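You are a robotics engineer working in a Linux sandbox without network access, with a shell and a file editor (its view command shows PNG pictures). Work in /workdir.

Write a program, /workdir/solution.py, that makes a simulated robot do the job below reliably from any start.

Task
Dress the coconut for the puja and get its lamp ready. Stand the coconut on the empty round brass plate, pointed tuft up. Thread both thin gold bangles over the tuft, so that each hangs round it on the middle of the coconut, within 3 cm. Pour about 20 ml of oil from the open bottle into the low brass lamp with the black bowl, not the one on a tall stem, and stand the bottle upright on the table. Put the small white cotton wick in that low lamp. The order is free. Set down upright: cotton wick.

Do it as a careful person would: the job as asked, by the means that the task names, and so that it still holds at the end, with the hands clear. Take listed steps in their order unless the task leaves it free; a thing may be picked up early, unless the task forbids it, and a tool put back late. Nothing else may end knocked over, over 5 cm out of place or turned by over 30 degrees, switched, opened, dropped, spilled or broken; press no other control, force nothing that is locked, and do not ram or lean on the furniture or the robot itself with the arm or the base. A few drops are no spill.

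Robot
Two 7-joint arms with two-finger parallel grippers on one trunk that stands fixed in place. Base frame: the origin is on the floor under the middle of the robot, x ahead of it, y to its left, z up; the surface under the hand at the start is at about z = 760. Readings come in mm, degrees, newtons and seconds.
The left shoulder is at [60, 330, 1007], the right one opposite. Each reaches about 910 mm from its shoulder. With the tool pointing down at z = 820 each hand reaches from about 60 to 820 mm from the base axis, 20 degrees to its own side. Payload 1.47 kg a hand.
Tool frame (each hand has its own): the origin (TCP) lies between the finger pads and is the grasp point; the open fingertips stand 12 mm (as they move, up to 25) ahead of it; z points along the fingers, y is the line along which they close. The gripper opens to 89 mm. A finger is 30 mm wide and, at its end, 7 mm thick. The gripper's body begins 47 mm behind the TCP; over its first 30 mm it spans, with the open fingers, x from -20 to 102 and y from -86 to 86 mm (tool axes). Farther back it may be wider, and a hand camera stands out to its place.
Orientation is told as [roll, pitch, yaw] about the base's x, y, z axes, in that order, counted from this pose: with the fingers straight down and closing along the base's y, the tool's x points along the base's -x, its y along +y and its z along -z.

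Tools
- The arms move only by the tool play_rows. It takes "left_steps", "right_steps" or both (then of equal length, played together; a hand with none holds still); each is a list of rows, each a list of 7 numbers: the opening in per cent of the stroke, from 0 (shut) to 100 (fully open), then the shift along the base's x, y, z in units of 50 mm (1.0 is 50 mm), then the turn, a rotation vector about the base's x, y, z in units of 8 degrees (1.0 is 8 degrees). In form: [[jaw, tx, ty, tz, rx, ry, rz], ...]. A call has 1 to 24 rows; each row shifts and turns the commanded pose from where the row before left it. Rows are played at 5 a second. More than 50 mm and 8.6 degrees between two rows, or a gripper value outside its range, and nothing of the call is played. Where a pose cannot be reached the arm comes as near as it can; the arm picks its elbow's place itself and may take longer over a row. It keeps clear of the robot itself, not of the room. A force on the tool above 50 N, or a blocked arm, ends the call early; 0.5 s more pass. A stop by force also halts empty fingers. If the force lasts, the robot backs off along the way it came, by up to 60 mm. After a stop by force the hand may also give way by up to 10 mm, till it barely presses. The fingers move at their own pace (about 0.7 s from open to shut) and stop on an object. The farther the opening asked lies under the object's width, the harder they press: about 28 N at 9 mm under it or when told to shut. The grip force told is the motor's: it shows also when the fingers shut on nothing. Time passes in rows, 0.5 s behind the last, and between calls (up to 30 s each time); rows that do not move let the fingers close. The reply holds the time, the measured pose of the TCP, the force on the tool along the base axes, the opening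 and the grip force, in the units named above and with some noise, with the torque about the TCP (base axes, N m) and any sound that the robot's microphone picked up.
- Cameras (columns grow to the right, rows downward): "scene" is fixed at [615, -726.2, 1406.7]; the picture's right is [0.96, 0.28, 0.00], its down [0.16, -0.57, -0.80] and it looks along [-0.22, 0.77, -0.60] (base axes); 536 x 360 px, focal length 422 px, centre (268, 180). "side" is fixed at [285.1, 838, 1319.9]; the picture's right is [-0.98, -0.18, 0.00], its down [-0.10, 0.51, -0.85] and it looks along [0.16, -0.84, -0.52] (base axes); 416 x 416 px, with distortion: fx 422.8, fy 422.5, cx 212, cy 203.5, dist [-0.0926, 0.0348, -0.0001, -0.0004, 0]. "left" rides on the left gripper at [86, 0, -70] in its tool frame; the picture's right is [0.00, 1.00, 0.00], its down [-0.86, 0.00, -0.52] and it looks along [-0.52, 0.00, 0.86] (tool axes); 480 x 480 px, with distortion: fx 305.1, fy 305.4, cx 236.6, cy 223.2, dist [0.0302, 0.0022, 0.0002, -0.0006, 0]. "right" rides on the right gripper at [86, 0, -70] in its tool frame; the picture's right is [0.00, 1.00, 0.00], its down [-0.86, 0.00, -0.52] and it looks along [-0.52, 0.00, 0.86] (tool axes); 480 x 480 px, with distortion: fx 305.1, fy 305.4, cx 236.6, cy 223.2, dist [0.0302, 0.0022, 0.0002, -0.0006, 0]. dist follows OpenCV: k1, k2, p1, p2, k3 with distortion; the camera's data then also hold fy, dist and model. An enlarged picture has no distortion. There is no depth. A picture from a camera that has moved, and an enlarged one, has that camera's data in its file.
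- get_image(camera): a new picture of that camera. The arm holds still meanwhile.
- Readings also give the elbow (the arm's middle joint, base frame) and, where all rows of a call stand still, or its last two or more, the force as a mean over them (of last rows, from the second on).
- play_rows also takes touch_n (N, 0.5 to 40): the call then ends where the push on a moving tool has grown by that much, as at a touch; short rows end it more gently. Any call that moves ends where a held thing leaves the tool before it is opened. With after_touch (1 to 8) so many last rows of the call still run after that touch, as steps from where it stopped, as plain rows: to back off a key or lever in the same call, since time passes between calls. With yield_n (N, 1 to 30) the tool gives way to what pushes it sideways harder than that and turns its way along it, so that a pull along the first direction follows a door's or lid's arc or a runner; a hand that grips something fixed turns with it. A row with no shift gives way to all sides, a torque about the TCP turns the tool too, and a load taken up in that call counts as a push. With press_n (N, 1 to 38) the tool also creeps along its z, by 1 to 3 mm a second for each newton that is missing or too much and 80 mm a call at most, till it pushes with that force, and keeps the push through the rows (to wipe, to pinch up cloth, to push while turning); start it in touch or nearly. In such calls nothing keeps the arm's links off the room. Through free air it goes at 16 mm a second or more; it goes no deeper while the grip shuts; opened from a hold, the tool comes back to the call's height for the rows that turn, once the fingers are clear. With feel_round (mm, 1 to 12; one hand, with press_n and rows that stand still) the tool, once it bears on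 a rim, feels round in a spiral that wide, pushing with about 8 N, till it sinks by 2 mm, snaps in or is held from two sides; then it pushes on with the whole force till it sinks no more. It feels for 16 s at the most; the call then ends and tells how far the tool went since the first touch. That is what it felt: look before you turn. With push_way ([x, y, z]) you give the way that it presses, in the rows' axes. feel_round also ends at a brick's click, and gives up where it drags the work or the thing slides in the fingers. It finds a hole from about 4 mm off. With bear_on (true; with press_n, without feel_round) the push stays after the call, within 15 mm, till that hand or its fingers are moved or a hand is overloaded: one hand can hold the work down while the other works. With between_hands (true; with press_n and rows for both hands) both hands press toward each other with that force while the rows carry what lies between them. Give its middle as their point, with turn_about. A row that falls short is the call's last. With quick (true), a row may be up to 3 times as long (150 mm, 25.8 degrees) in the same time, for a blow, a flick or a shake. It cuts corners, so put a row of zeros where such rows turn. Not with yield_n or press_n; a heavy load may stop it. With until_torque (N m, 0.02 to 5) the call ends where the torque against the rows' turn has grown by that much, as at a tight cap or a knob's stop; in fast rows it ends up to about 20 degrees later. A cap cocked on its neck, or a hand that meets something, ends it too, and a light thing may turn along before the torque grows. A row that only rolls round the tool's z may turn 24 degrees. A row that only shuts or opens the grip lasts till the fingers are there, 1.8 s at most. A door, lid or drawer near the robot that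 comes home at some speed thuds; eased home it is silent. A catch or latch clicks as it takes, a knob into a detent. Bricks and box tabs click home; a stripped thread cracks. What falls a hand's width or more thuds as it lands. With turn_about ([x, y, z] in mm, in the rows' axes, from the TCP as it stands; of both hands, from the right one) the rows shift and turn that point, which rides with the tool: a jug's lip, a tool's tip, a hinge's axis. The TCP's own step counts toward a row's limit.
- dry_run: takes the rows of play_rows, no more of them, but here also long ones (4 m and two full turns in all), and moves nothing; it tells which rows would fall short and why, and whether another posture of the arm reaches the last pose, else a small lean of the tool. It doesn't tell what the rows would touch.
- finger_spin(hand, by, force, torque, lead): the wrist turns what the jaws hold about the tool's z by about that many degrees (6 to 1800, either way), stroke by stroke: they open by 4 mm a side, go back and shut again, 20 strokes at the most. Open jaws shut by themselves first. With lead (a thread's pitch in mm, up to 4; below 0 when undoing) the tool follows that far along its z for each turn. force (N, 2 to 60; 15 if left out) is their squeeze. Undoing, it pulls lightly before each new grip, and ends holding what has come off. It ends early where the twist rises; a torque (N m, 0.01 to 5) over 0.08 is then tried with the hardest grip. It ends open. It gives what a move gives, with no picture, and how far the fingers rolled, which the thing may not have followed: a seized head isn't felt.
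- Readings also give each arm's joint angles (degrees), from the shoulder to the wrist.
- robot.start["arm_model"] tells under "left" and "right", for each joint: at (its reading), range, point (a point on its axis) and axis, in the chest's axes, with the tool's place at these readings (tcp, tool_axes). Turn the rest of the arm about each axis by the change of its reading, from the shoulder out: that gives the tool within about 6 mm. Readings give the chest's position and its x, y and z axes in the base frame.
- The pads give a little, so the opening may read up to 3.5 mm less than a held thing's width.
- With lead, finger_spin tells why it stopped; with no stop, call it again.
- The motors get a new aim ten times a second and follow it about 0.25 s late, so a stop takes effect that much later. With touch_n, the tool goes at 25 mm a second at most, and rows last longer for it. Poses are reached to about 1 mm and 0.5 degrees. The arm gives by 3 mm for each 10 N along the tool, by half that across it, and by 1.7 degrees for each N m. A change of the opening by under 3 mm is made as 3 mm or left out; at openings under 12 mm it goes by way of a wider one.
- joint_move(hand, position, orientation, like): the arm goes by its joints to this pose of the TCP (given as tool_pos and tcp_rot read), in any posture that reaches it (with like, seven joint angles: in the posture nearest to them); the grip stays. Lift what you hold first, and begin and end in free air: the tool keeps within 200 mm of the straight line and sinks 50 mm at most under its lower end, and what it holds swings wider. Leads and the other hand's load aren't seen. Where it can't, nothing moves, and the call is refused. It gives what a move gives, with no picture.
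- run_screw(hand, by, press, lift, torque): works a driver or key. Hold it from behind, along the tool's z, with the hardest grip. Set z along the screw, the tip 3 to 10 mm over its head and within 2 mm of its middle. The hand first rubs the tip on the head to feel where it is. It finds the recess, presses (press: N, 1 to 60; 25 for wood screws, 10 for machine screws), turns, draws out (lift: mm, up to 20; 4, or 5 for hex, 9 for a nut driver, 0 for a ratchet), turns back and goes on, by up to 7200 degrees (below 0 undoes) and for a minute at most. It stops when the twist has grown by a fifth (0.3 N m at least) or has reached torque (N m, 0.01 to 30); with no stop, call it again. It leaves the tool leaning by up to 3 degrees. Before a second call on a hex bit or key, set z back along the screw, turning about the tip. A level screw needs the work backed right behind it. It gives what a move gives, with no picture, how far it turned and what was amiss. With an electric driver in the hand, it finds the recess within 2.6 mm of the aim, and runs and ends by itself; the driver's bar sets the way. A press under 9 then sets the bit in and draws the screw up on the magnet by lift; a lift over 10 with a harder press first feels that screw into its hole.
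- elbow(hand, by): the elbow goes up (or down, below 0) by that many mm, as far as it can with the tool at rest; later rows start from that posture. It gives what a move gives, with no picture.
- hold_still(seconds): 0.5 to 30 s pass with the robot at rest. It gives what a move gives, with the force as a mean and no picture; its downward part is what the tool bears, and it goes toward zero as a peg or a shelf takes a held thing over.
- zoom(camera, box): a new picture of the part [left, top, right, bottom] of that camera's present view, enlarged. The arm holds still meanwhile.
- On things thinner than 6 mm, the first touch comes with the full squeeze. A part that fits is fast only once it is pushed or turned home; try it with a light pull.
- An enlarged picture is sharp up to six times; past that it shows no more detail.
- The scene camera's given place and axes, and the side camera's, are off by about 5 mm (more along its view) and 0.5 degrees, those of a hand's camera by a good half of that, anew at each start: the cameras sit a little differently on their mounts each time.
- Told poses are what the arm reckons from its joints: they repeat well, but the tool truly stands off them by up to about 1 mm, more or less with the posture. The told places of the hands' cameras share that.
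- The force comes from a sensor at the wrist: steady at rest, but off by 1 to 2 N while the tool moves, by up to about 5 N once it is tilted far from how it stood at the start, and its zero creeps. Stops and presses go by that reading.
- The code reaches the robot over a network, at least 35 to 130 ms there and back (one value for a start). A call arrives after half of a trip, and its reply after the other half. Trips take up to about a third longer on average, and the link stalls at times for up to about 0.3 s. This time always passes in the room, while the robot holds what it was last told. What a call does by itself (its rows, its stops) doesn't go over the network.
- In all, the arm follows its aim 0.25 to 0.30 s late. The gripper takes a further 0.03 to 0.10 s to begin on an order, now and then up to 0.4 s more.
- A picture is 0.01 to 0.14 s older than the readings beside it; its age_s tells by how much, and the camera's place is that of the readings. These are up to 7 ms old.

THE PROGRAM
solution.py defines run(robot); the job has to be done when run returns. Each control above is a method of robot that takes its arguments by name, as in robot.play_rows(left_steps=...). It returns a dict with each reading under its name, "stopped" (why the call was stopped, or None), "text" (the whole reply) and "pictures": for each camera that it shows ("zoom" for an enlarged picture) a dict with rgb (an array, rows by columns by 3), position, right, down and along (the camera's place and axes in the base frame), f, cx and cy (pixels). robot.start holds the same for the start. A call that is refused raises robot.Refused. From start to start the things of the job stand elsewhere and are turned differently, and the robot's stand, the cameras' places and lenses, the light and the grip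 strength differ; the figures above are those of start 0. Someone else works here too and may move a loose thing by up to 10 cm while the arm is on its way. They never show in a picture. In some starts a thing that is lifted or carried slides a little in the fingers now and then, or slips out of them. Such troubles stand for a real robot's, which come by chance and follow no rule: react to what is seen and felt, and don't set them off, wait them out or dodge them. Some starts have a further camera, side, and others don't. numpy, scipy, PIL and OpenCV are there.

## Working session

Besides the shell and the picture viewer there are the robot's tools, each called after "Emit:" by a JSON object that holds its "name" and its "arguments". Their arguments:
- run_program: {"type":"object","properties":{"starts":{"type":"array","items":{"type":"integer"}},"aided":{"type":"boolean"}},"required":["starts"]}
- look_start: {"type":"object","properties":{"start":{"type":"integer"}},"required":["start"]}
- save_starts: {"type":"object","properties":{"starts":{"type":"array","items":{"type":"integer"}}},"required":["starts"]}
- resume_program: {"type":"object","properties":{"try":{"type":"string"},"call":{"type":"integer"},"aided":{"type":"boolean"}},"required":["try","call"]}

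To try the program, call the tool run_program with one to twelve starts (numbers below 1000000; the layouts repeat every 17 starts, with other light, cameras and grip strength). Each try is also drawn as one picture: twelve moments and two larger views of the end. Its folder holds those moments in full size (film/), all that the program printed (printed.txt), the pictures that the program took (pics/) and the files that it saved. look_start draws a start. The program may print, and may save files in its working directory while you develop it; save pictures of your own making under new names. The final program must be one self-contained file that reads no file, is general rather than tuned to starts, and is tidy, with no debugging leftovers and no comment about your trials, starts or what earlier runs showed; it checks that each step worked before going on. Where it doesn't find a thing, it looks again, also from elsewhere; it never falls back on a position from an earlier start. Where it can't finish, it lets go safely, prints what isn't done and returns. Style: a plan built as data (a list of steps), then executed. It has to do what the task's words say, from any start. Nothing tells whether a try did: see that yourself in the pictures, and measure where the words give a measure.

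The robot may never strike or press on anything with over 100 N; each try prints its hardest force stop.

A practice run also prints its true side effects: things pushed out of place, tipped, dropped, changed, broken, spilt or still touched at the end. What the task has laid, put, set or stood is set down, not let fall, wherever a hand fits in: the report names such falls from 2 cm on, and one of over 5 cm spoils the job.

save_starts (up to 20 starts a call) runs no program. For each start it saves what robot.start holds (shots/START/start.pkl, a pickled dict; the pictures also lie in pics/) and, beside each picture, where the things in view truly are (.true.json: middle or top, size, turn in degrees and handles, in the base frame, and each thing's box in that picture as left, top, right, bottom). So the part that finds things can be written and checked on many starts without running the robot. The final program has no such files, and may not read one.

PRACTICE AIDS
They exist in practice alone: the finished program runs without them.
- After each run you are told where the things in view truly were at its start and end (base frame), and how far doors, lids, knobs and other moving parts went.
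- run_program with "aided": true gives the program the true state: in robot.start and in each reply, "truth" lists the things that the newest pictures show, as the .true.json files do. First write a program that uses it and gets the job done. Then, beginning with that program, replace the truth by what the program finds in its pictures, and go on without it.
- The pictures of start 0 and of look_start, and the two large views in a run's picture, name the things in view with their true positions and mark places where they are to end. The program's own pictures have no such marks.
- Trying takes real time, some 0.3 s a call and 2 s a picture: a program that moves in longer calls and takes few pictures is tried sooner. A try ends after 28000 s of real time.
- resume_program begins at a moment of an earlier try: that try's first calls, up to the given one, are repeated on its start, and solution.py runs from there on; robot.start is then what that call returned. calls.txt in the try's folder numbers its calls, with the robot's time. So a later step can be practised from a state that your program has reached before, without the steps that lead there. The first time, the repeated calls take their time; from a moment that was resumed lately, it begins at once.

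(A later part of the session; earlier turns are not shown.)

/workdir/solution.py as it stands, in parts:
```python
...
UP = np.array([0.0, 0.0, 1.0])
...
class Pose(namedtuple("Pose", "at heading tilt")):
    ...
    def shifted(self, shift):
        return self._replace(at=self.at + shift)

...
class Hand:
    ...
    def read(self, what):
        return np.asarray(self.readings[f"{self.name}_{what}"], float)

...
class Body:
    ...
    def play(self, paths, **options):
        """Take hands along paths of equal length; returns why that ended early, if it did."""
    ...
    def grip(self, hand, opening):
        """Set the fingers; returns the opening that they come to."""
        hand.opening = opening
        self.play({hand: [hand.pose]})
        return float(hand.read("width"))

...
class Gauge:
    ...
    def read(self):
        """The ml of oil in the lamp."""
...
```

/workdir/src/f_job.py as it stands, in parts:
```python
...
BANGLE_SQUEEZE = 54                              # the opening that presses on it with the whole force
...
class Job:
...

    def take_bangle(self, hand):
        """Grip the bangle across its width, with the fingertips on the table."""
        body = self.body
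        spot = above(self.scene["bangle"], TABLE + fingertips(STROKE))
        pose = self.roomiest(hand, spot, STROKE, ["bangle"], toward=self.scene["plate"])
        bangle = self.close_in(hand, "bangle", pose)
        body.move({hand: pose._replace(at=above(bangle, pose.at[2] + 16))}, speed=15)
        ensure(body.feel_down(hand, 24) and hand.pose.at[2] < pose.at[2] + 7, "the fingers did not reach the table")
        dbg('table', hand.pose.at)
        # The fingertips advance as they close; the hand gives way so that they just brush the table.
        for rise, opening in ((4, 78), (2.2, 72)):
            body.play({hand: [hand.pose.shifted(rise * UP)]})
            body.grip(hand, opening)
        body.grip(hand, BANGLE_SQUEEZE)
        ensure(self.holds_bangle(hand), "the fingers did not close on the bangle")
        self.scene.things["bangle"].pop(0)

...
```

```bash
cd /workdir && cp -r src src_045 && python3 - <<'EOF'
s=open('src/f_job.py').read()
old='''        # The fingertips advance as they close; the hand gives way so that they just brush the table.
        for rise, opening in ((4, 78), (2.2, 72)):
            body.play({hand: [hand.pose.shifted(rise * UP)]})
            body.grip(hand, opening)
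        body.grip(hand, BANGLE_SQUEEZE)
'''
new='''        # The fingertips advance as they close; the hand gives way so that they bear lightly on the table.
        body.play({hand: [hand.pose.shifted(4 * UP)]})
        body.grip(hand, 78)
        body.grip(hand, BANGLE_SQUEEZE)
'''
print(s.count(old))
i=s.index('def take_bangle'); print(s[i:i+1500])
open('src/f_job.py','w').write(s.replace(old,new))
EOF
python3 build.py final && diff solution.py final_045.py; grep -c dbg solution.py
```

```text
1
def take_bangle(self, hand):
        """Grip the bangle across its width, with the fingertips on the table."""
        body = self.body
        spot = above(self.scene["bangle"], TABLE + fingertips(STROKE))
        pose = self.roomiest(hand, spot, STROKE, ["bangle"], toward=self.scene["plate"])
        bangle = self.close_in(hand, "bangle", pose)
        body.move({hand: pose._replace(at=above(bangle, pose.at[2] + 16))}, speed=15)
        ensure(body.feel_down(hand, 24) and hand.pose.at[2] < pose.at[2] + 7, "the fingers did not reach the table")
        dbg('table', hand.pose.at)
        # The fingertips advance as they close; the hand gives way so that they just brush the table.
        for rise, opening in ((4, 78), (2.2, 72)):
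            body.play({hand: [hand.pose.shifted(rise * UP)]})
            body.grip(hand, opening)
        body.grip(hand, BANGLE_SQUEEZE)
        ensure(self.holds_bangle(hand), "the fingers did not close on the bangle")
        self.scene.things["bangle"].pop(0)

    @staticmethod
    def holds_bangle(hand):
        return 62 < hand.read("width") < 72

    def regrip_bangle(self, hand, plate):
        """The very fingertips hold the bangle poorly: lean it on the plate's rim, where they reach well under it."""
        body, scene, pick = self.body, self.scene, hand.pose

        def leaning(heading):
            middle = plate + PROP_HEIGHT * UP - PROP_RADIUS * way(heading)
            return Pose.placing(HELD_AT_TIPS, middle, heading, PROP_TILT)

 
1256 lines
1060,1062c1060,1063
<         # The fingertips advance as they close; the hand gives way so that they bear lightly on the table.
<         body.play({hand: [hand.pose.shifted(4 * UP)]})
<         body.grip(hand, 78)
---
>         # The fingertips advance as they close; the hand gives way so that they just brush the table.
>         for rise, opening in ((4, 78), (2.2, 72)):
>             body.play({hand: [hand.pose.shifted(rise * UP)]})
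>             body.grip(hand, opening)
0
```

Emit:
{"name": "run_program", "arguments": {"starts": [172,173,174,175,176,177,178,179,180,181,182,183]}}

```text
start 172: the program ran to its end; ended at 372 s after 298 calls; force stops 0; side effects: none; picture: runs/052_start172/film.png
truly, at the start (base frame, mm): coconut middle [580.0, 200.0, 838.0], turned -90.0 degrees; brass flower plate middle [545.0, 30.0, 769.0], turned -90.0 degrees; gold bangle middle [512.0, 398.0, 762.0], turned 97.0 degrees; gold bangle middle [433.0, -141.0, 762.0], turned -35.0 degrees; lamp oil bottle middle [569.0, -323.0, 834.0], turned -61.0 degrees; low brass lamp middle [421.0, -304.0, 781.0], turned 2.0 degrees; puja table top [770.0, 50.0, 760.0], turned -90.0 degrees; cotton wick middle [397.0, 415.0, 774.0], turned -178.0 degrees; kubera lamp top [421.0, -298.0, 782.0], turned 2.0 degrees; oil bottle cap middle [650.0, -370.0, 767.0], turned -90.0 degrees; right table drawer middle [550.0, -230.0, 663.0], slid to 0.0 (shut 0.0, open 260.0); rubber key tag middle [761.0, 47.0, 783.0], turned to -0.0 degrees (shut 0.0, open 100.0); left table drawer middle [550.0, 330.0, 663.0], slid to 0.0 (shut 0.0, open 260.0)
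truly, at the end (base frame, mm): coconut middle [541.0, 35.0, 842.0], turned -89.0 degrees; brass flower plate middle [545.0, 30.0, 769.0], turned -90.0 degrees; gold bangle middle [539.0, 38.0, 877.0], turned 145.0 degrees; gold bangle middle [541.0, 36.0, 873.0], turned -56.0 degrees; lamp oil bottle middle [567.0, -323.0, 834.0], turned -61.0 degrees; low brass lamp middle [421.0, -304.0, 781.0], turned 2.0 degrees; puja table top [770.0, 50.0, 760.0], turned -90.0 degrees; cotton wick middle [424.0, -298.0, 796.0], turned 101.0 degrees; kubera lamp top [421.0, -298.0, 782.0], turned 2.0 degrees
truly, parts that move: right table drawer slides from 0 (shut) to 260 (open) mm: 0 at the start, 0 to 0 on the way, 0 at the end; rubber key tag turns from 0 (shut) to 100 (open) degrees: -0 at the start, -0 to -0 on the way, -0 at the end; left table drawer slides from 0 (shut) to 260 (open) mm: 0 at the start, 0 to 0 on the way, 0 at the end; locker door turns from 0 (shut) to 120 (open) degrees: 0 at the start, 0 to 0 on the way, 0 at the end; large split ring turns from 0 (shut) to 110 (open) degrees: -0 at the start, -0 to -0 on the way, -0 at the end; medallion turns from 0 (shut) to 100 (open) degrees: 0 at the start, 0 to 0 on the way, 0 at the end; cash box lock turns from 0 (shut) to 90 (open) degrees: 0 at the start, 0 to 0 on the way, 0 at the end
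All steps are done.

start 173: the program ran to its end; ended at 377 s after 294 calls; force stops 0; side effects: none; picture: runs/052_start173/film.png
truly, at the start (base frame, mm): coconut middle [560.0, 274.0, 838.0], turned -3.0 degrees; brass flower plate middle [485.0, 7.0, 769.0], turned 33.0 degrees; gold bangle middle [433.0, 361.0, 762.0], turned 129.0 degrees; gold bangle middle [408.0, -211.0, 762.0], turned 149.0 degrees; lamp oil bottle middle [470.0, -475.0, 834.0], turned 141.0 degrees; low brass lamp middle [445.0, -353.0, 781.0], turned -7.0 degrees; puja table top [770.0, 50.0, 760.0], turned -90.0 degrees; cotton wick middle [545.0, 381.0, 774.0], turned 141.0 degrees; kubera lamp top [446.0, -347.0, 782.0], turned -7.0 degrees
truly, at the end (base frame, mm): coconut middle [485.0, 12.0, 842.0], turned -5.0 degrees; brass flower plate middle [485.0, 7.0, 769.0], turned 33.0 degrees; gold bangle middle [484.0, 15.0, 878.0], turned 179.0 degrees; gold bangle middle [484.0, 11.0, 873.0], turned 118.0 degrees; lamp oil bottle middle [470.0, -476.0, 834.0], turned 141.0 degrees; low brass lamp middle [445.0, -353.0, 781.0], turned -7.0 degrees; puja table top [770.0, 50.0, 760.0], turned -90.0 degrees; cotton wick middle [447.0, -347.0, 796.0], turned 51.0 degrees; kubera lamp top [446.0, -347.0, 782.0], turned -7.0 degrees
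truly, parts that move: rubber key tag turns from 0 (shut) to 100 (open) degrees: -0 at the start, -0 to -0 on the way, -0 at the end; large split ring turns from 0 (shut) to 110 (open) degrees: -0 at the start, -0 to -0 on the way, -0 at the end; medallion turns from 0 (shut) to 100 (open) degrees: 0 at the start, 0 to 0 on the way, 0 at the end
All steps are done.

start 174: the program ran to its end; ended at 360 s after 294 calls; force stops 0; side effects: none; picture: runs/052_start174/film.png
truly, at the start (base frame, mm): coconut middle [529.0, 201.0, 838.0], turned -107.0 degrees; brass flower plate middle [545.0, 30.0, 769.0], turned -90.0 degrees; gold bangle middle [475.0, 333.0, 762.0], turned 0.0 degrees; gold bangle middle [418.0, -161.0, 762.0], turned -65.0 degrees; lamp oil bottle middle [426.0, -397.0, 834.0], turned -117.0 degrees; low brass lamp middle [550.0, -290.0, 781.0], turned -137.0 degrees; puja table top [770.0, 50.0, 760.0], turned -90.0 degrees; cotton wick middle [630.0, 363.0, 774.0], turned -159.0 degrees; kubera lamp top [554.0, -294.0, 782.0], turned -137.0 degrees; cash box lock middle [702.0, 605.0, 826.0], turned to 0.0 degrees (shut 0.0, open 90.0); cash box lid middle [746.0, 605.0, 840.0], turned to -0.0 degrees (shut 0.0, open 105.0); cash box middle [745.0, 605.0, 790.0], turned -90.0 degrees
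truly, at the end (base frame, mm): coconut middle [546.0, 29.0, 842.0], turned -106.0 degrees; brass flower plate middle [545.0, 30.0, 769.0], turned -90.0 degrees; gold bangle middle [542.0, 31.0, 878.0], turned 44.0 degrees; gold bangle middle [544.0, 30.0, 874.0], turned -83.0 degrees; lamp oil bottle middle [426.0, -397.0, 834.0], turned -117.0 degrees; low brass lamp middle [550.0, -290.0, 781.0], turned -137.0 degrees; puja table top [770.0, 50.0, 760.0], turned -90.0 degrees; cotton wick middle [556.0, -293.0, 796.0], turned 133.0 degrees; kubera lamp top [554.0, -294.0, 782.0], turned -137.0 degrees
truly, parts that move: cash box lock turns from 0 (shut) to 90 (open) degrees: 0 at the start, 0 to 0 on the way, 0 at the end; cash box lid turns from 0 (shut) to 105 (open) degrees: -0 at the start, -0 to -0 on the way, -0 at the end; right table drawer slides from 0 (shut) to 260 (open) mm: 0 at the start, 0 to 0 on the way, 0 at the end; locker lock turns from 0 (shut) to 90 (open) degrees: 0 at the start, 0 to 0 on the way, 0 at the end; locker door turns from 0 (shut) to 120 (open) degrees: 0 at the start, 0 to 0 on the way, 0 at the end; rubber key tag turns from 0 (shut) to 100 (open) degrees: -0 at the start, -0 to -0 on the way, -0 at the end; large split ring turns from 0 (shut) to 110 (open) degrees: -0 at the start, -0 to -0 on the way, -0 at the end; medallion turns from 0 (shut) to 100 (open) degrees: 0 at the start, 0 to 0 on the way, 0 at the end
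All steps are done.

start 175: the program ran to its end; ended at 382 s after 291 calls; force stops 0; side effects: none; picture: runs/052_start175/film.png
truly, at the start (base frame, mm): coconut middle [530.0, 150.0, 838.0], turned -90.0 degrees; brass flower plate middle [495.0, -20.0, 769.0], turned -90.0 degrees; gold bangle middle [385.0, 322.0, 762.0], turned -148.0 degrees; gold bangle middle [393.0, -233.0, 762.0], turned -64.0 degrees; lamp oil bottle middle [409.0, -338.0, 834.0], turned 100.0 degrees; low brass lamp middle [534.0, -200.0, 781.0], turned -90.0 degrees; puja table top [720.0, 0.0, 760.0], turned -90.0 degrees; cotton wick middle [463.0, 230.0, 774.0], turned -7.0 degrees; kubera lamp top [540.0, -200.0, 782.0], turned -90.0 degrees; oil bottle cap middle [600.0, -420.0, 767.0], turned -90.0 degrees
truly, at the end (base frame, mm): coconut middle [494.0, -16.0, 842.0], turned -88.0 degrees; brass flower plate middle [495.0, -20.0, 769.0], turned -90.0 degrees; gold bangle middle [494.0, -15.0, 873.0], turned -115.0 degrees; gold bangle middle [493.0, -17.0, 878.0], turned -96.0 degrees; lamp oil bottle middle [407.0, -338.0, 834.0], turned 100.0 degrees; low brass lamp middle [534.0, -200.0, 781.0], turned -90.0 degrees; puja table top [720.0, 0.0, 760.0], turned -90.0 degrees; cotton wick middle [541.0, -199.0, 796.0], turned -58.0 degrees; kubera lamp top [540.0, -200.0, 782.0], turned -90.0 degrees
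truly, parts that move: rubber key tag turns from 0 (shut) to 100 (open) degrees: -0 at the start, -0 to -0 on the way, -0 at the end; large split ring turns from 0 (shut) to 110 (open) degrees: -0 at the start, -0 to -0 on the way, -0 at the end; medallion turns from 0 (shut) to 100 (open) degrees: 0 at the start, 0 to 0 on the way, 0 at the end; cash box lock turns from 0 (shut) to 90 (open) degrees: 0 at the start, 0 to 0 on the way, 0 at the end
All steps are done.

start 176: the program ran to its end; ended at 387 s after 296 calls; force stops 0; side effects: none; picture: runs/052_start176/film.png
truly, at the start (base frame, mm): coconut middle [580.0, 200.0, 838.0], turned -90.0 degrees; brass flower plate middle [545.0, 30.0, 769.0], turned -90.0 degrees; gold bangle middle [440.0, 211.0, 762.0], turned -8.0 degrees; gold bangle middle [421.0, -221.0, 762.0], turned -96.0 degrees; lamp oil bottle middle [431.0, -437.0, 834.0], turned 156.0 degrees; low brass lamp middle [534.0, -166.0, 781.0], turned -167.0 degrees; puja table top [770.0, 50.0, 760.0], turned -90.0 degrees; cotton wick middle [538.0, 370.0, 774.0], turned -144.0 degrees; kubera lamp top [535.0, -171.0, 782.0], turned -167.0 degrees; oil bottle cap middle [650.0, -370.0, 767.0], turned -90.0 degrees
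truly, at the end (base frame, mm): coconut middle [543.0, 31.0, 842.0], turned -91.0 degrees; brass flower plate middle [545.0, 30.0, 769.0], turned -90.0 degrees; gold bangle middle [542.0, 32.0, 874.0], turned 13.0 degrees; gold bangle middle [541.0, 28.0, 878.0], turned -128.0 degrees; lamp oil bottle middle [431.0, -438.0, 834.0], turned 156.0 degrees; low brass lamp middle [534.0, -165.0, 781.0], turned -167.0 degrees; puja table top [770.0, 50.0, 760.0], turned -90.0 degrees; cotton wick middle [535.0, -171.0, 796.0], turned 158.0 degrees; kubera lamp top [535.0, -171.0, 782.0], turned -167.0 degrees
truly, parts that move: rubber key tag turns from 0 (shut) to 100 (open) degrees: -0 at the start, -0 to -0 on the way, -0 at the end; large split ring turns from 0 (shut) to 110 (open) degrees: -0 at the start, -0 to -0 on the way, -0 at the end; medallion turns from 0 (shut) to 100 (open) degrees: 0 at the start, 0 to 0 on the way, 0 at the end
All steps are done.

start 177: the program ran to its end; ended at 429 s after 323 calls; force stops 0; side effects: none; picture: runs/052_start177/film.png
truly, at the start (base frame, mm): coconut middle [578.0, 129.0, 838.0], turned 84.0 degrees; brass flower plate middle [545.0, -70.0, 769.0], turned -90.0 degrees; gold bangle middle [428.0, 198.0, 762.0], turned 52.0 degrees; gold bangle middle [559.0, -330.0, 762.0], turned 108.0 degrees; lamp oil bottle middle [441.0, -512.0, 834.0], turned 55.0 degrees; low brass lamp middle [425.0, -350.0, 781.0], turned -39.0 degrees; puja table top [770.0, -50.0, 760.0], turned -90.0 degrees; cotton wick middle [499.0, 258.0, 774.0], turned -173.0 degrees; kubera lamp top [429.0, -345.0, 782.0], turned -39.0 degrees; rubber key tag middle [761.0, -53.0, 783.0], turned to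 -0.0 degrees (shut 0.0, open 100.0)
truly, at the end (base frame, mm): coconut middle [541.0, -69.0, 842.0], turned 82.0 degrees; brass flower plate middle [545.0, -70.0, 769.0], turned -90.0 degrees; gold bangle middle [538.0, -69.0, 878.0], turned -83.0 degrees; gold bangle middle [541.0, -71.0, 874.0], turned 45.0 degrees; lamp oil bottle middle [441.0, -512.0, 834.0], turned 55.0 degrees; low brass lamp middle [425.0, -350.0, 781.0], turned -39.0 degrees; puja table top [770.0, -50.0, 760.0], turned -90.0 degrees; cotton wick middle [428.0, -344.0, 796.0], turned 121.0 degrees; kubera lamp top [429.0, -345.0, 782.0], turned -39.0 degrees
truly, parts that move: rubber key tag turns from 0 (shut) to 100 (open) degrees: -0 at the start, -0 to -0 on the way, -0 at the end; large split ring turns from 0 (shut) to 110 (open) degrees: -0 at the start, -0 to -0 on the way, -0 at the end; medallion turns from 0 (shut) to 100 (open) degrees: 0 at the start, 0 to 0 on the way, 0 at the end; locker door turns from 0 (shut) to 120 (open) degrees: 0 at the start, 0 to 0 on the way, 0 at the end
thread the second bangle: stopped in row 9 (left hand): the held thing left the tool; the commanded pose is now the measured one
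All steps are done.

start 178: the program ran to its end; ended at 380 s after 294 calls; force stops 0; side effects: none; picture: runs/052_start178/film.png
truly, at the start (base frame, mm): coconut middle [530.0, 200.0, 838.0], turned -90.0 degrees; brass flower plate middle [495.0, 30.0, 769.0], turned -90.0 degrees; gold bangle middle [375.0, 254.0, 762.0], turned 126.0 degrees; gold bangle middle [382.0, -275.0, 762.0], turned -59.0 degrees; lamp oil bottle middle [576.0, -306.0, 834.0], turned -74.0 degrees; low brass lamp middle [389.0, -161.0, 781.0], turned 7.0 degrees; puja table top [720.0, 50.0, 760.0], turned -90.0 degrees; cotton wick middle [520.0, 377.0, 774.0], turned 144.0 degrees; kubera lamp top [388.0, -155.0, 782.0], turned 7.0 degrees
truly, at the end (base frame, mm): coconut middle [489.0, 29.0, 842.0], turned -88.0 degrees; brass flower plate middle [495.0, 30.0, 769.0], turned -90.0 degrees; gold bangle middle [489.0, 30.0, 874.0], turned 162.0 degrees; gold bangle middle [487.0, 27.0, 878.0], turned -91.0 degrees; lamp oil bottle middle [574.0, -304.0, 834.0], turned -72.0 degrees; low brass lamp middle [389.0, -161.0, 781.0], turned 7.0 degrees; puja table top [720.0, 50.0, 760.0], turned -90.0 degrees; cotton wick middle [389.0, -156.0, 796.0], turned 87.0 degrees; kubera lamp top [388.0, -155.0, 782.0], turned 7.0 degrees; oil bottle cap middle [600.0, -370.0, 767.0], turned -90.0 degrees
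truly, parts that move: locker door turns from 0 (shut) to 120 (open) degrees: 0 at the start, 0 to 0 on the way, 0 at the end; rubber key tag turns from 0 (shut) to 100 (open) degrees: -0 at the start, -0 to -0 on the way, -0 at the end; large split ring turns from 0 (shut) to 110 (open) degrees: -0 at the start, -0 to -0 on the way, -0 at the end; medallion turns from 0 (shut) to 100 (open) degrees: 0 at the start, 0 to 0 on the way, 0 at the end; small split ring turns from 0 (shut) to 80 (open) degrees: -0 at the start, -0 to -0 on the way, -0 at the end; cash box lock turns from 0 (shut) to 90 (open) degrees: 0 at the start, 0 to 0 on the way, 0 at the end
All steps are done.

start 179: the program ran to its end; ended at 372 s after 301 calls; force stops 0; side effects: none; picture: runs/052_start179/film.png
truly, at the start (base frame, mm): coconut middle [512.0, 159.0, 838.0], turned -61.0 degrees; brass flower plate middle [595.0, -20.0, 769.0], turned -90.0 degrees; gold bangle middle [466.0, 330.0, 762.0], turned 35.0 degrees; gold bangle middle [438.0, -100.0, 762.0], turned 92.0 degrees; lamp oil bottle middle [469.0, -322.0, 834.0], turned 138.0 degrees; low brass lamp middle [592.0, -409.0, 781.0], turned -39.0 degrees; puja table top [820.0, 0.0, 760.0], turned -90.0 degrees; cotton wick middle [653.0, 458.0, 774.0], turned -17.0 degrees; kubera lamp top [596.0, -405.0, 782.0], turned -39.0 degrees
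truly, at the end (base frame, mm): coconut middle [592.0, -18.0, 842.0], turned -61.0 degrees; brass flower plate middle [595.0, -20.0, 769.0], turned -90.0 degrees; gold bangle middle [591.0, -16.0, 874.0], turned 71.0 degrees; gold bangle middle [590.0, -21.0, 878.0], turned 76.0 degrees; lamp oil bottle middle [468.0, -321.0, 834.0], turned 138.0 degrees; low brass lamp middle [592.0, -409.0, 781.0], turned -39.0 degrees; puja table top [820.0, 0.0, 760.0], turned -90.0 degrees; cotton wick middle [598.0, -407.0, 796.0], turned -64.0 degrees; kubera lamp top [596.0, -405.0, 782.0], turned -39.0 degrees
truly, parts that move: rubber key tag turns from 0 (shut) to 100 (open) degrees: -0 at the start, -0 to -0 on the way, -0 at the end; large split ring turns from 0 (shut) to 110 (open) degrees: -0 at the start, -0 to -0 on the way, -0 at the end; medallion turns from 0 (shut) to 100 (open) degrees: 0 at the start, 0 to 0 on the way, 0 at the end; small split ring turns from 0 (shut) to 80 (open) degrees: -0 at the start, -0 to -0 on the way, -0 at the end; cash box lock turns from 0 (shut) to 90 (open) degrees: 0 at the start, 0 to 0 on the way, 0 at the end; cash box lid turns from 0 (shut) to 105 (open) degrees: -0 at the start, -0 to -0 on the way, -0 at the end
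All steps are done.

start 180: the program ran to its end; ended at 487 s after 349 calls; force stops 0; side effects: none; picture: runs/052_start180/film.png
truly, at the start (base frame, mm): coconut middle [571.0, 185.0, 838.0], turned 4.0 degrees; brass flower plate middle [545.0, -20.0, 769.0], turned -90.0 degrees; gold bangle middle [435.0, 140.0, 762.0], turned 30.0 degrees; gold bangle middle [473.0, -179.0, 762.0], turned 19.0 degrees; lamp oil bottle middle [541.0, -448.0, 834.0], turned -106.0 degrees; low brass lamp middle [561.0, -342.0, 781.0], turned 151.0 degrees; puja table top [770.0, 0.0, 760.0], turned -90.0 degrees; cotton wick middle [499.0, 328.0, 774.0], turned 13.0 degrees; kubera lamp top [558.0, -347.0, 782.0], turned 151.0 degrees; cash box lock middle [702.0, 555.0, 826.0], turned to 0.0 degrees (shut 0.0, open 90.0); cash box lid middle [746.0, 555.0, 840.0], turned to -0.0 degrees (shut 0.0, open 105.0)
truly, at the end (base frame, mm): coconut middle [543.0, -19.0, 842.0], turned 3.0 degrees; brass flower plate middle [545.0, -20.0, 769.0], turned -90.0 degrees; gold bangle middle [543.0, -17.0, 873.0], turned 37.0 degrees; gold bangle middle [543.0, -21.0, 878.0], turned 2.0 degrees; lamp oil bottle middle [542.0, -448.0, 834.0], turned -113.0 degrees; low brass lamp middle [561.0, -342.0, 781.0], turned 151.0 degrees; puja table top [770.0, 0.0, 760.0], turned -90.0 degrees; cotton wick middle [559.0, -346.0, 796.0], turned 37.0 degrees; kubera lamp top [558.0, -347.0, 782.0], turned 151.0 degrees
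truly, parts that move: cash box lock turns from 0 (shut) to 90 (open) degrees: 0 at the start, 0 to 0 on the way, 0 at the end; cash box lid turns from 0 (shut) to 105 (open) degrees: -0 at the start, -0 to -0 on the way, -0 at the end; locker door turns from 0 (shut) to 120 (open) degrees: 0 at the start, 0 to 0 on the way, 0 at the end; rubber key tag turns from 0 (shut) to 100 (open) degrees: -0 at the start, -0 to -0 on the way, -0 at the end; large split ring turns from 0 (shut) to 110 (open) degrees: -0 at the start, -0 to -0 on the way, -0 at the end; medallion turns from 0 (shut) to 100 (open) degrees: 0 at the start, 0 to 0 on the way, 0 at the end
thread the first bangle: stopped in row 6 (right hand): the held thing left the tool; the commanded pose is now the measured one
stand the wick in the lamp: the wick is not where it was
All steps are done.

start 181: the program ran to its end; ended at 426 s after 329 calls; force stops 0; side effects: none; picture: runs/052_start181/film.png
truly, at the start (base frame, mm): coconut middle [581.0, 327.0, 838.0], turned 166.0 degrees; brass flower plate middle [595.0, 30.0, 769.0], turned -90.0 degrees; gold bangle middle [447.0, 241.0, 762.0], turned 25.0 degrees; gold bangle middle [456.0, -187.0, 762.0], turned -52.0 degrees; lamp oil bottle middle [622.0, -279.0, 834.0], turned 44.0 degrees; low brass lamp middle [562.0, -141.0, 781.0], turned -173.0 degrees; puja table top [820.0, 50.0, 760.0], turned -90.0 degrees; cotton wick middle [646.0, 421.0, 774.0], turned -119.0 degrees; kubera lamp top [563.0, -147.0, 782.0], turned -173.0 degrees; left table drawer middle [600.0, 330.0, 663.0], slid to 0.0 (shut 0.0, open 260.0); rose petal middle [749.0, 397.0, 766.0], turned 66.0 degrees; rose petal middle [777.0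, 360.0, 766.0], turned 96.0 degrees; rose petal middle [773.0, 385.0, 766.0], turned -100.0 degrees
truly, at the end (base frame, mm): coconut middle [595.0, 32.0, 842.0], turned 166.0 degrees; brass flower plate middle [595.0, 30.0, 769.0], turned -90.0 degrees; gold bangle middle [593.0, 35.0, 878.0], turned 47.0 degrees; gold bangle middle [595.0, 30.0, 874.0], turned -78.0 degrees; lamp oil bottle middle [621.0, -279.0, 834.0], turned 44.0 degrees; low brass lamp middle [562.0, -141.0, 781.0], turned -173.0 degrees; puja table top [820.0, 50.0, 760.0], turned -90.0 degrees; cotton wick middle [564.0, -143.0, 796.0], turned 178.0 degrees; kubera lamp top [563.0, -147.0, 782.0], turned -173.0 degrees
truly, parts that move: left table drawer slides from 0 (shut) to 260 (open) mm: 0 at the start, 0 to 0 on the way, 0 at the end; right table drawer slides from 0 (shut) to 260 (open) mm: 0 at the start, 0 to 0 on the way, 0 at the end; locker door turns from 0 (shut) to 120 (open) degrees: 0 at the start, 0 to 0 on the way, 0 at the end; rubber key tag turns from 0 (shut) to 100 (open) degrees: -0 at the start, -0 to -0 on the way, -0 at the end; large split ring turns from 0 (shut) to 110 (open) degrees: -0 at the start, -0 to -0 on the way, -0 at the end; medallion turns from 0 (shut) to 100 (open) degrees: 0 at the start, 0 to 0 on the way, 0 at the end
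stand the wick in the lamp: stopped in row 10 (left hand): the held thing left the tool; the commanded pose is now the measured one
All steps are done.

start 182: the program ran to its end; ended at 360 s after 290 calls; force stops 0; side effects: none; picture: runs/052_start182/film.png
truly, at the start (base frame, mm): coconut middle [492.0, 145.0, 838.0], turned -12.0 degrees; brass flower plate middle [495.0, -20.0, 769.0], turned -90.0 degrees; gold bangle middle [363.0, 244.0, 762.0], turned 9.0 degrees; gold bangle middle [370.0, -262.0, 762.0], turned -7.0 degrees; lamp oil bottle middle [439.0, -348.0, 834.0], turned 136.0 degrees; low brass lamp middle [540.0, -179.0, 781.0], turned 66.0 degrees; puja table top [720.0, 0.0, 760.0], turned -90.0 degrees; cotton wick middle [339.0, 419.0, 774.0], turned -162.0 degrees; kubera lamp top [535.0, -177.0, 782.0], turned 66.0 degrees
truly, at the end (base frame, mm): coconut middle [498.0, -16.0, 842.0], turned -14.0 degrees; brass flower plate middle [495.0, -20.0, 769.0], turned -90.0 degrees; gold bangle middle [500.0, -13.0, 874.0], turned 36.0 degrees; gold bangle middle [497.0, -18.0, 879.0], turned -41.0 degrees; lamp oil bottle middle [437.0, -348.0, 834.0], turned 137.0 degrees; low brass lamp middle [540.0, -179.0, 781.0], turned 66.0 degrees; puja table top [720.0, 0.0, 760.0], turned -90.0 degrees; cotton wick middle [536.0, -176.0, 796.0], turned 114.0 degrees; kubera lamp top [535.0, -177.0, 782.0], turned 66.0 degrees
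truly, parts that move: rubber key tag turns from 0 (shut) to 100 (open) degrees: -0 at the start, -0 to -0 on the way, -0 at the end; large split ring turns from 0 (shut) to 110 (open) degrees: -0 at the start, -0 to -0 on the way, -0 at the end; medallion turns from 0 (shut) to 100 (open) degrees: 0 at the start, 0 to 0 on the way, 0 at the end; small split ring turns from 0 (shut) to 80 (open) degrees: -0 at the start, -0 to -0 on the way, -0 at the end; cash box lock turns from 0 (shut) to 90 (open) degrees: 0 at the start, 0 to 0 on the way, 0 at the end; cash box lid turns from 0 (shut) to 105 (open) degrees: -0 at the start, -0 to -0 on the way, -0 at the end
All steps are done.

start 183: the program ran to its end; ended at 383 s after 312 calls; force stops 0; side effects: none; picture: runs/052_start183/film.png
truly, at the start (base frame, mm): coconut middle [580.0, 150.0, 838.0], turned -90.0 degrees; brass flower plate middle [545.0, -20.0, 769.0], turned -90.0 degrees; gold bangle middle [395.0, 114.0, 762.0], turned -146.0 degrees; gold bangle middle [440.0, -212.0, 762.0], turned -42.0 degrees; lamp oil bottle middle [510.0, -372.0, 834.0], turned 174.0 degrees; low brass lamp middle [562.0, -199.0, 781.0], turned 65.0 degrees; puja table top [770.0, 0.0, 760.0], turned -90.0 degrees; cotton wick middle [505.0, 306.0, 774.0], turned -20.0 degrees; kubera lamp top [557.0, -196.0, 782.0], turned 65.0 degrees; rose petal middle [699.0, 347.0, 766.0], turned 66.0 degrees; rose petal middle [727.0, 310.0, 766.0], turned 96.0 degrees; rose petal middle [723.0, 335.0, 766.0], turned -100.0 degrees
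truly, at the end (base frame, mm): coconut middle [545.0, -21.0, 842.0], turned -91.0 degrees; brass flower plate middle [545.0, -20.0, 769.0], turned -90.0 degrees; gold bangle middle [542.0, -18.0, 878.0], turned -140.0 degrees; gold bangle middle [545.0, -21.0, 874.0], turned -69.0 degrees; lamp oil bottle middle [512.0, -373.0, 834.0], turned 174.0 degrees; low brass lamp middle [562.0, -199.0, 781.0], turned 65.0 degrees; puja table top [770.0, 0.0, 760.0], turned -90.0 degrees; cotton wick middle [558.0, -196.0, 796.0], turned -75.0 degrees; kubera lamp top [557.0, -196.0, 782.0], turned 65.0 degrees
truly, parts that move: rubber key tag turns from 0 (shut) to 100 (open) degrees: -0 at the start, -0 to -0 on the way, -0 at the end; large split ring turns from 0 (shut) to 110 (open) degrees: -0 at the start, -0 to -0 on the way, -0 at the end; medallion turns from 0 (shut) to 100 (open) degrees: 0 at the start, 0 to 0 on the way, 0 at the end
All steps are done.
```

```bash
cd /workdir && cp solution.py final_052.py && cmp solution.py runs/052_start172/solution.py && ls runs/052_start172/film && python3 - <<'EOF'
from PIL import Image, ImageDraw
import glob
W=210
out=Image.new('RGB',(W*6,W*4))
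for i,s in enumerate(range(172,184)):
    z=sorted(glob.glob(f'runs/052_start{s}/pics/*_zoom.png'))
    for j,f in enumerate((z[-3],z[-2])):
        im=Image.open(f).convert('RGB').resize((W,W)); ImageDraw.Draw(im).text((4,4),f'{s} {f[-12:-9]}',fill=(255,255,0))
        k=2*i+j; out.paste(im,((k%6)*W,(k//6)*W))
out.save('/tmp/ends.png')
EOF
awk 'length>120' solution.py | wc -l; grep -nE "dbg|open\(|truth|start ?[0-9]|trial" solution.py
```

```text
00_0s.png
01_24s.png
02_41s.png
03_63s.png
04_82s.png
05_111s.png
06_136s.png
07_171s.png
08_204s.png
09_258s.png
10_304s.png
11_372s.png
0
```

View /tmp/ends.png

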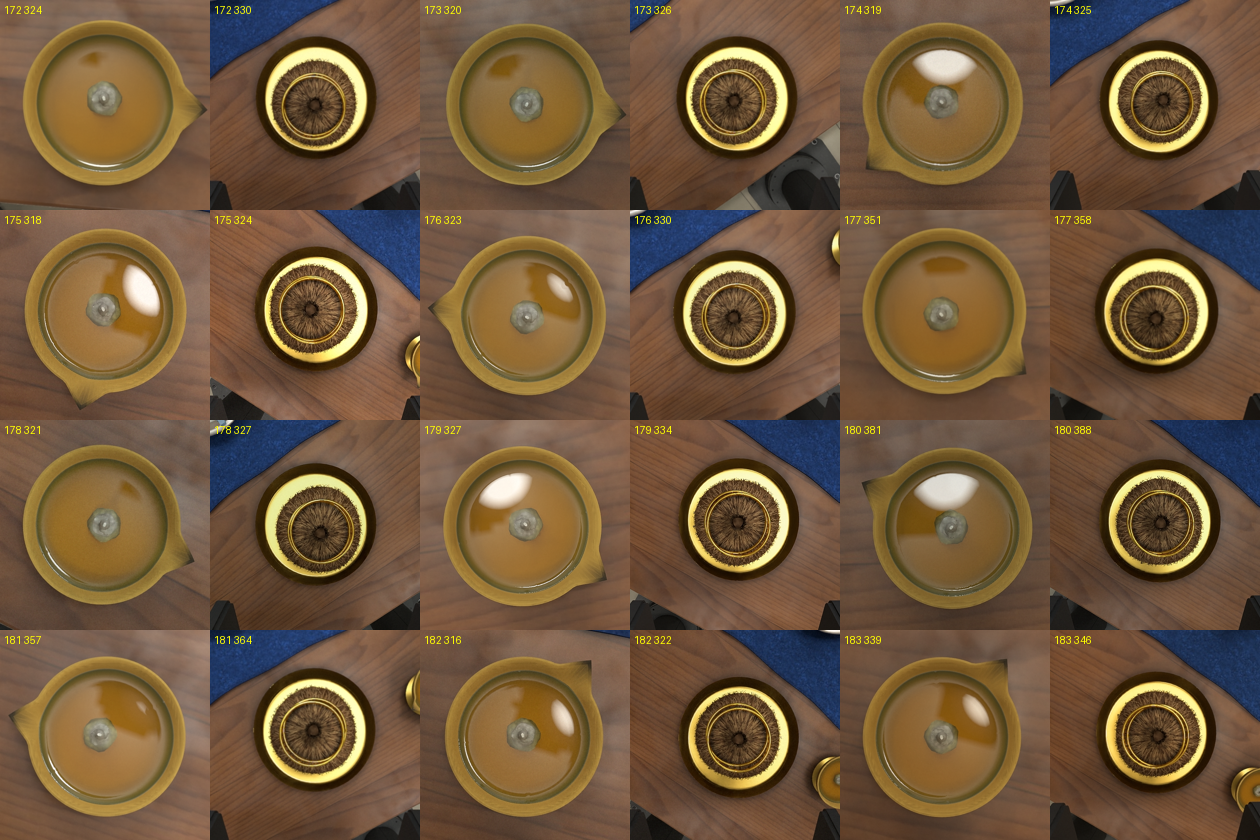

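View /workdir/runs/052_start181/film.png

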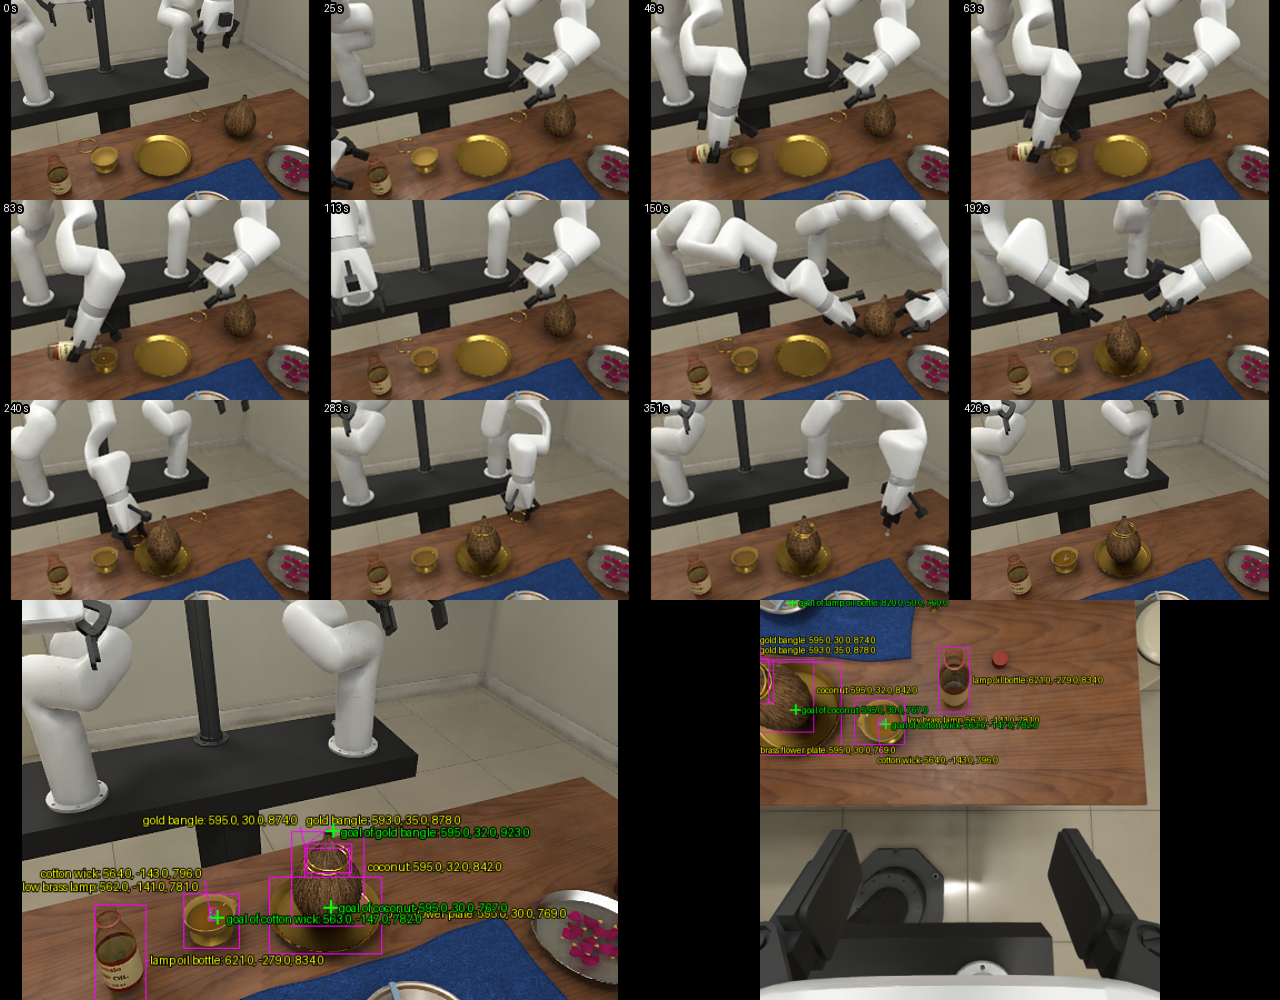

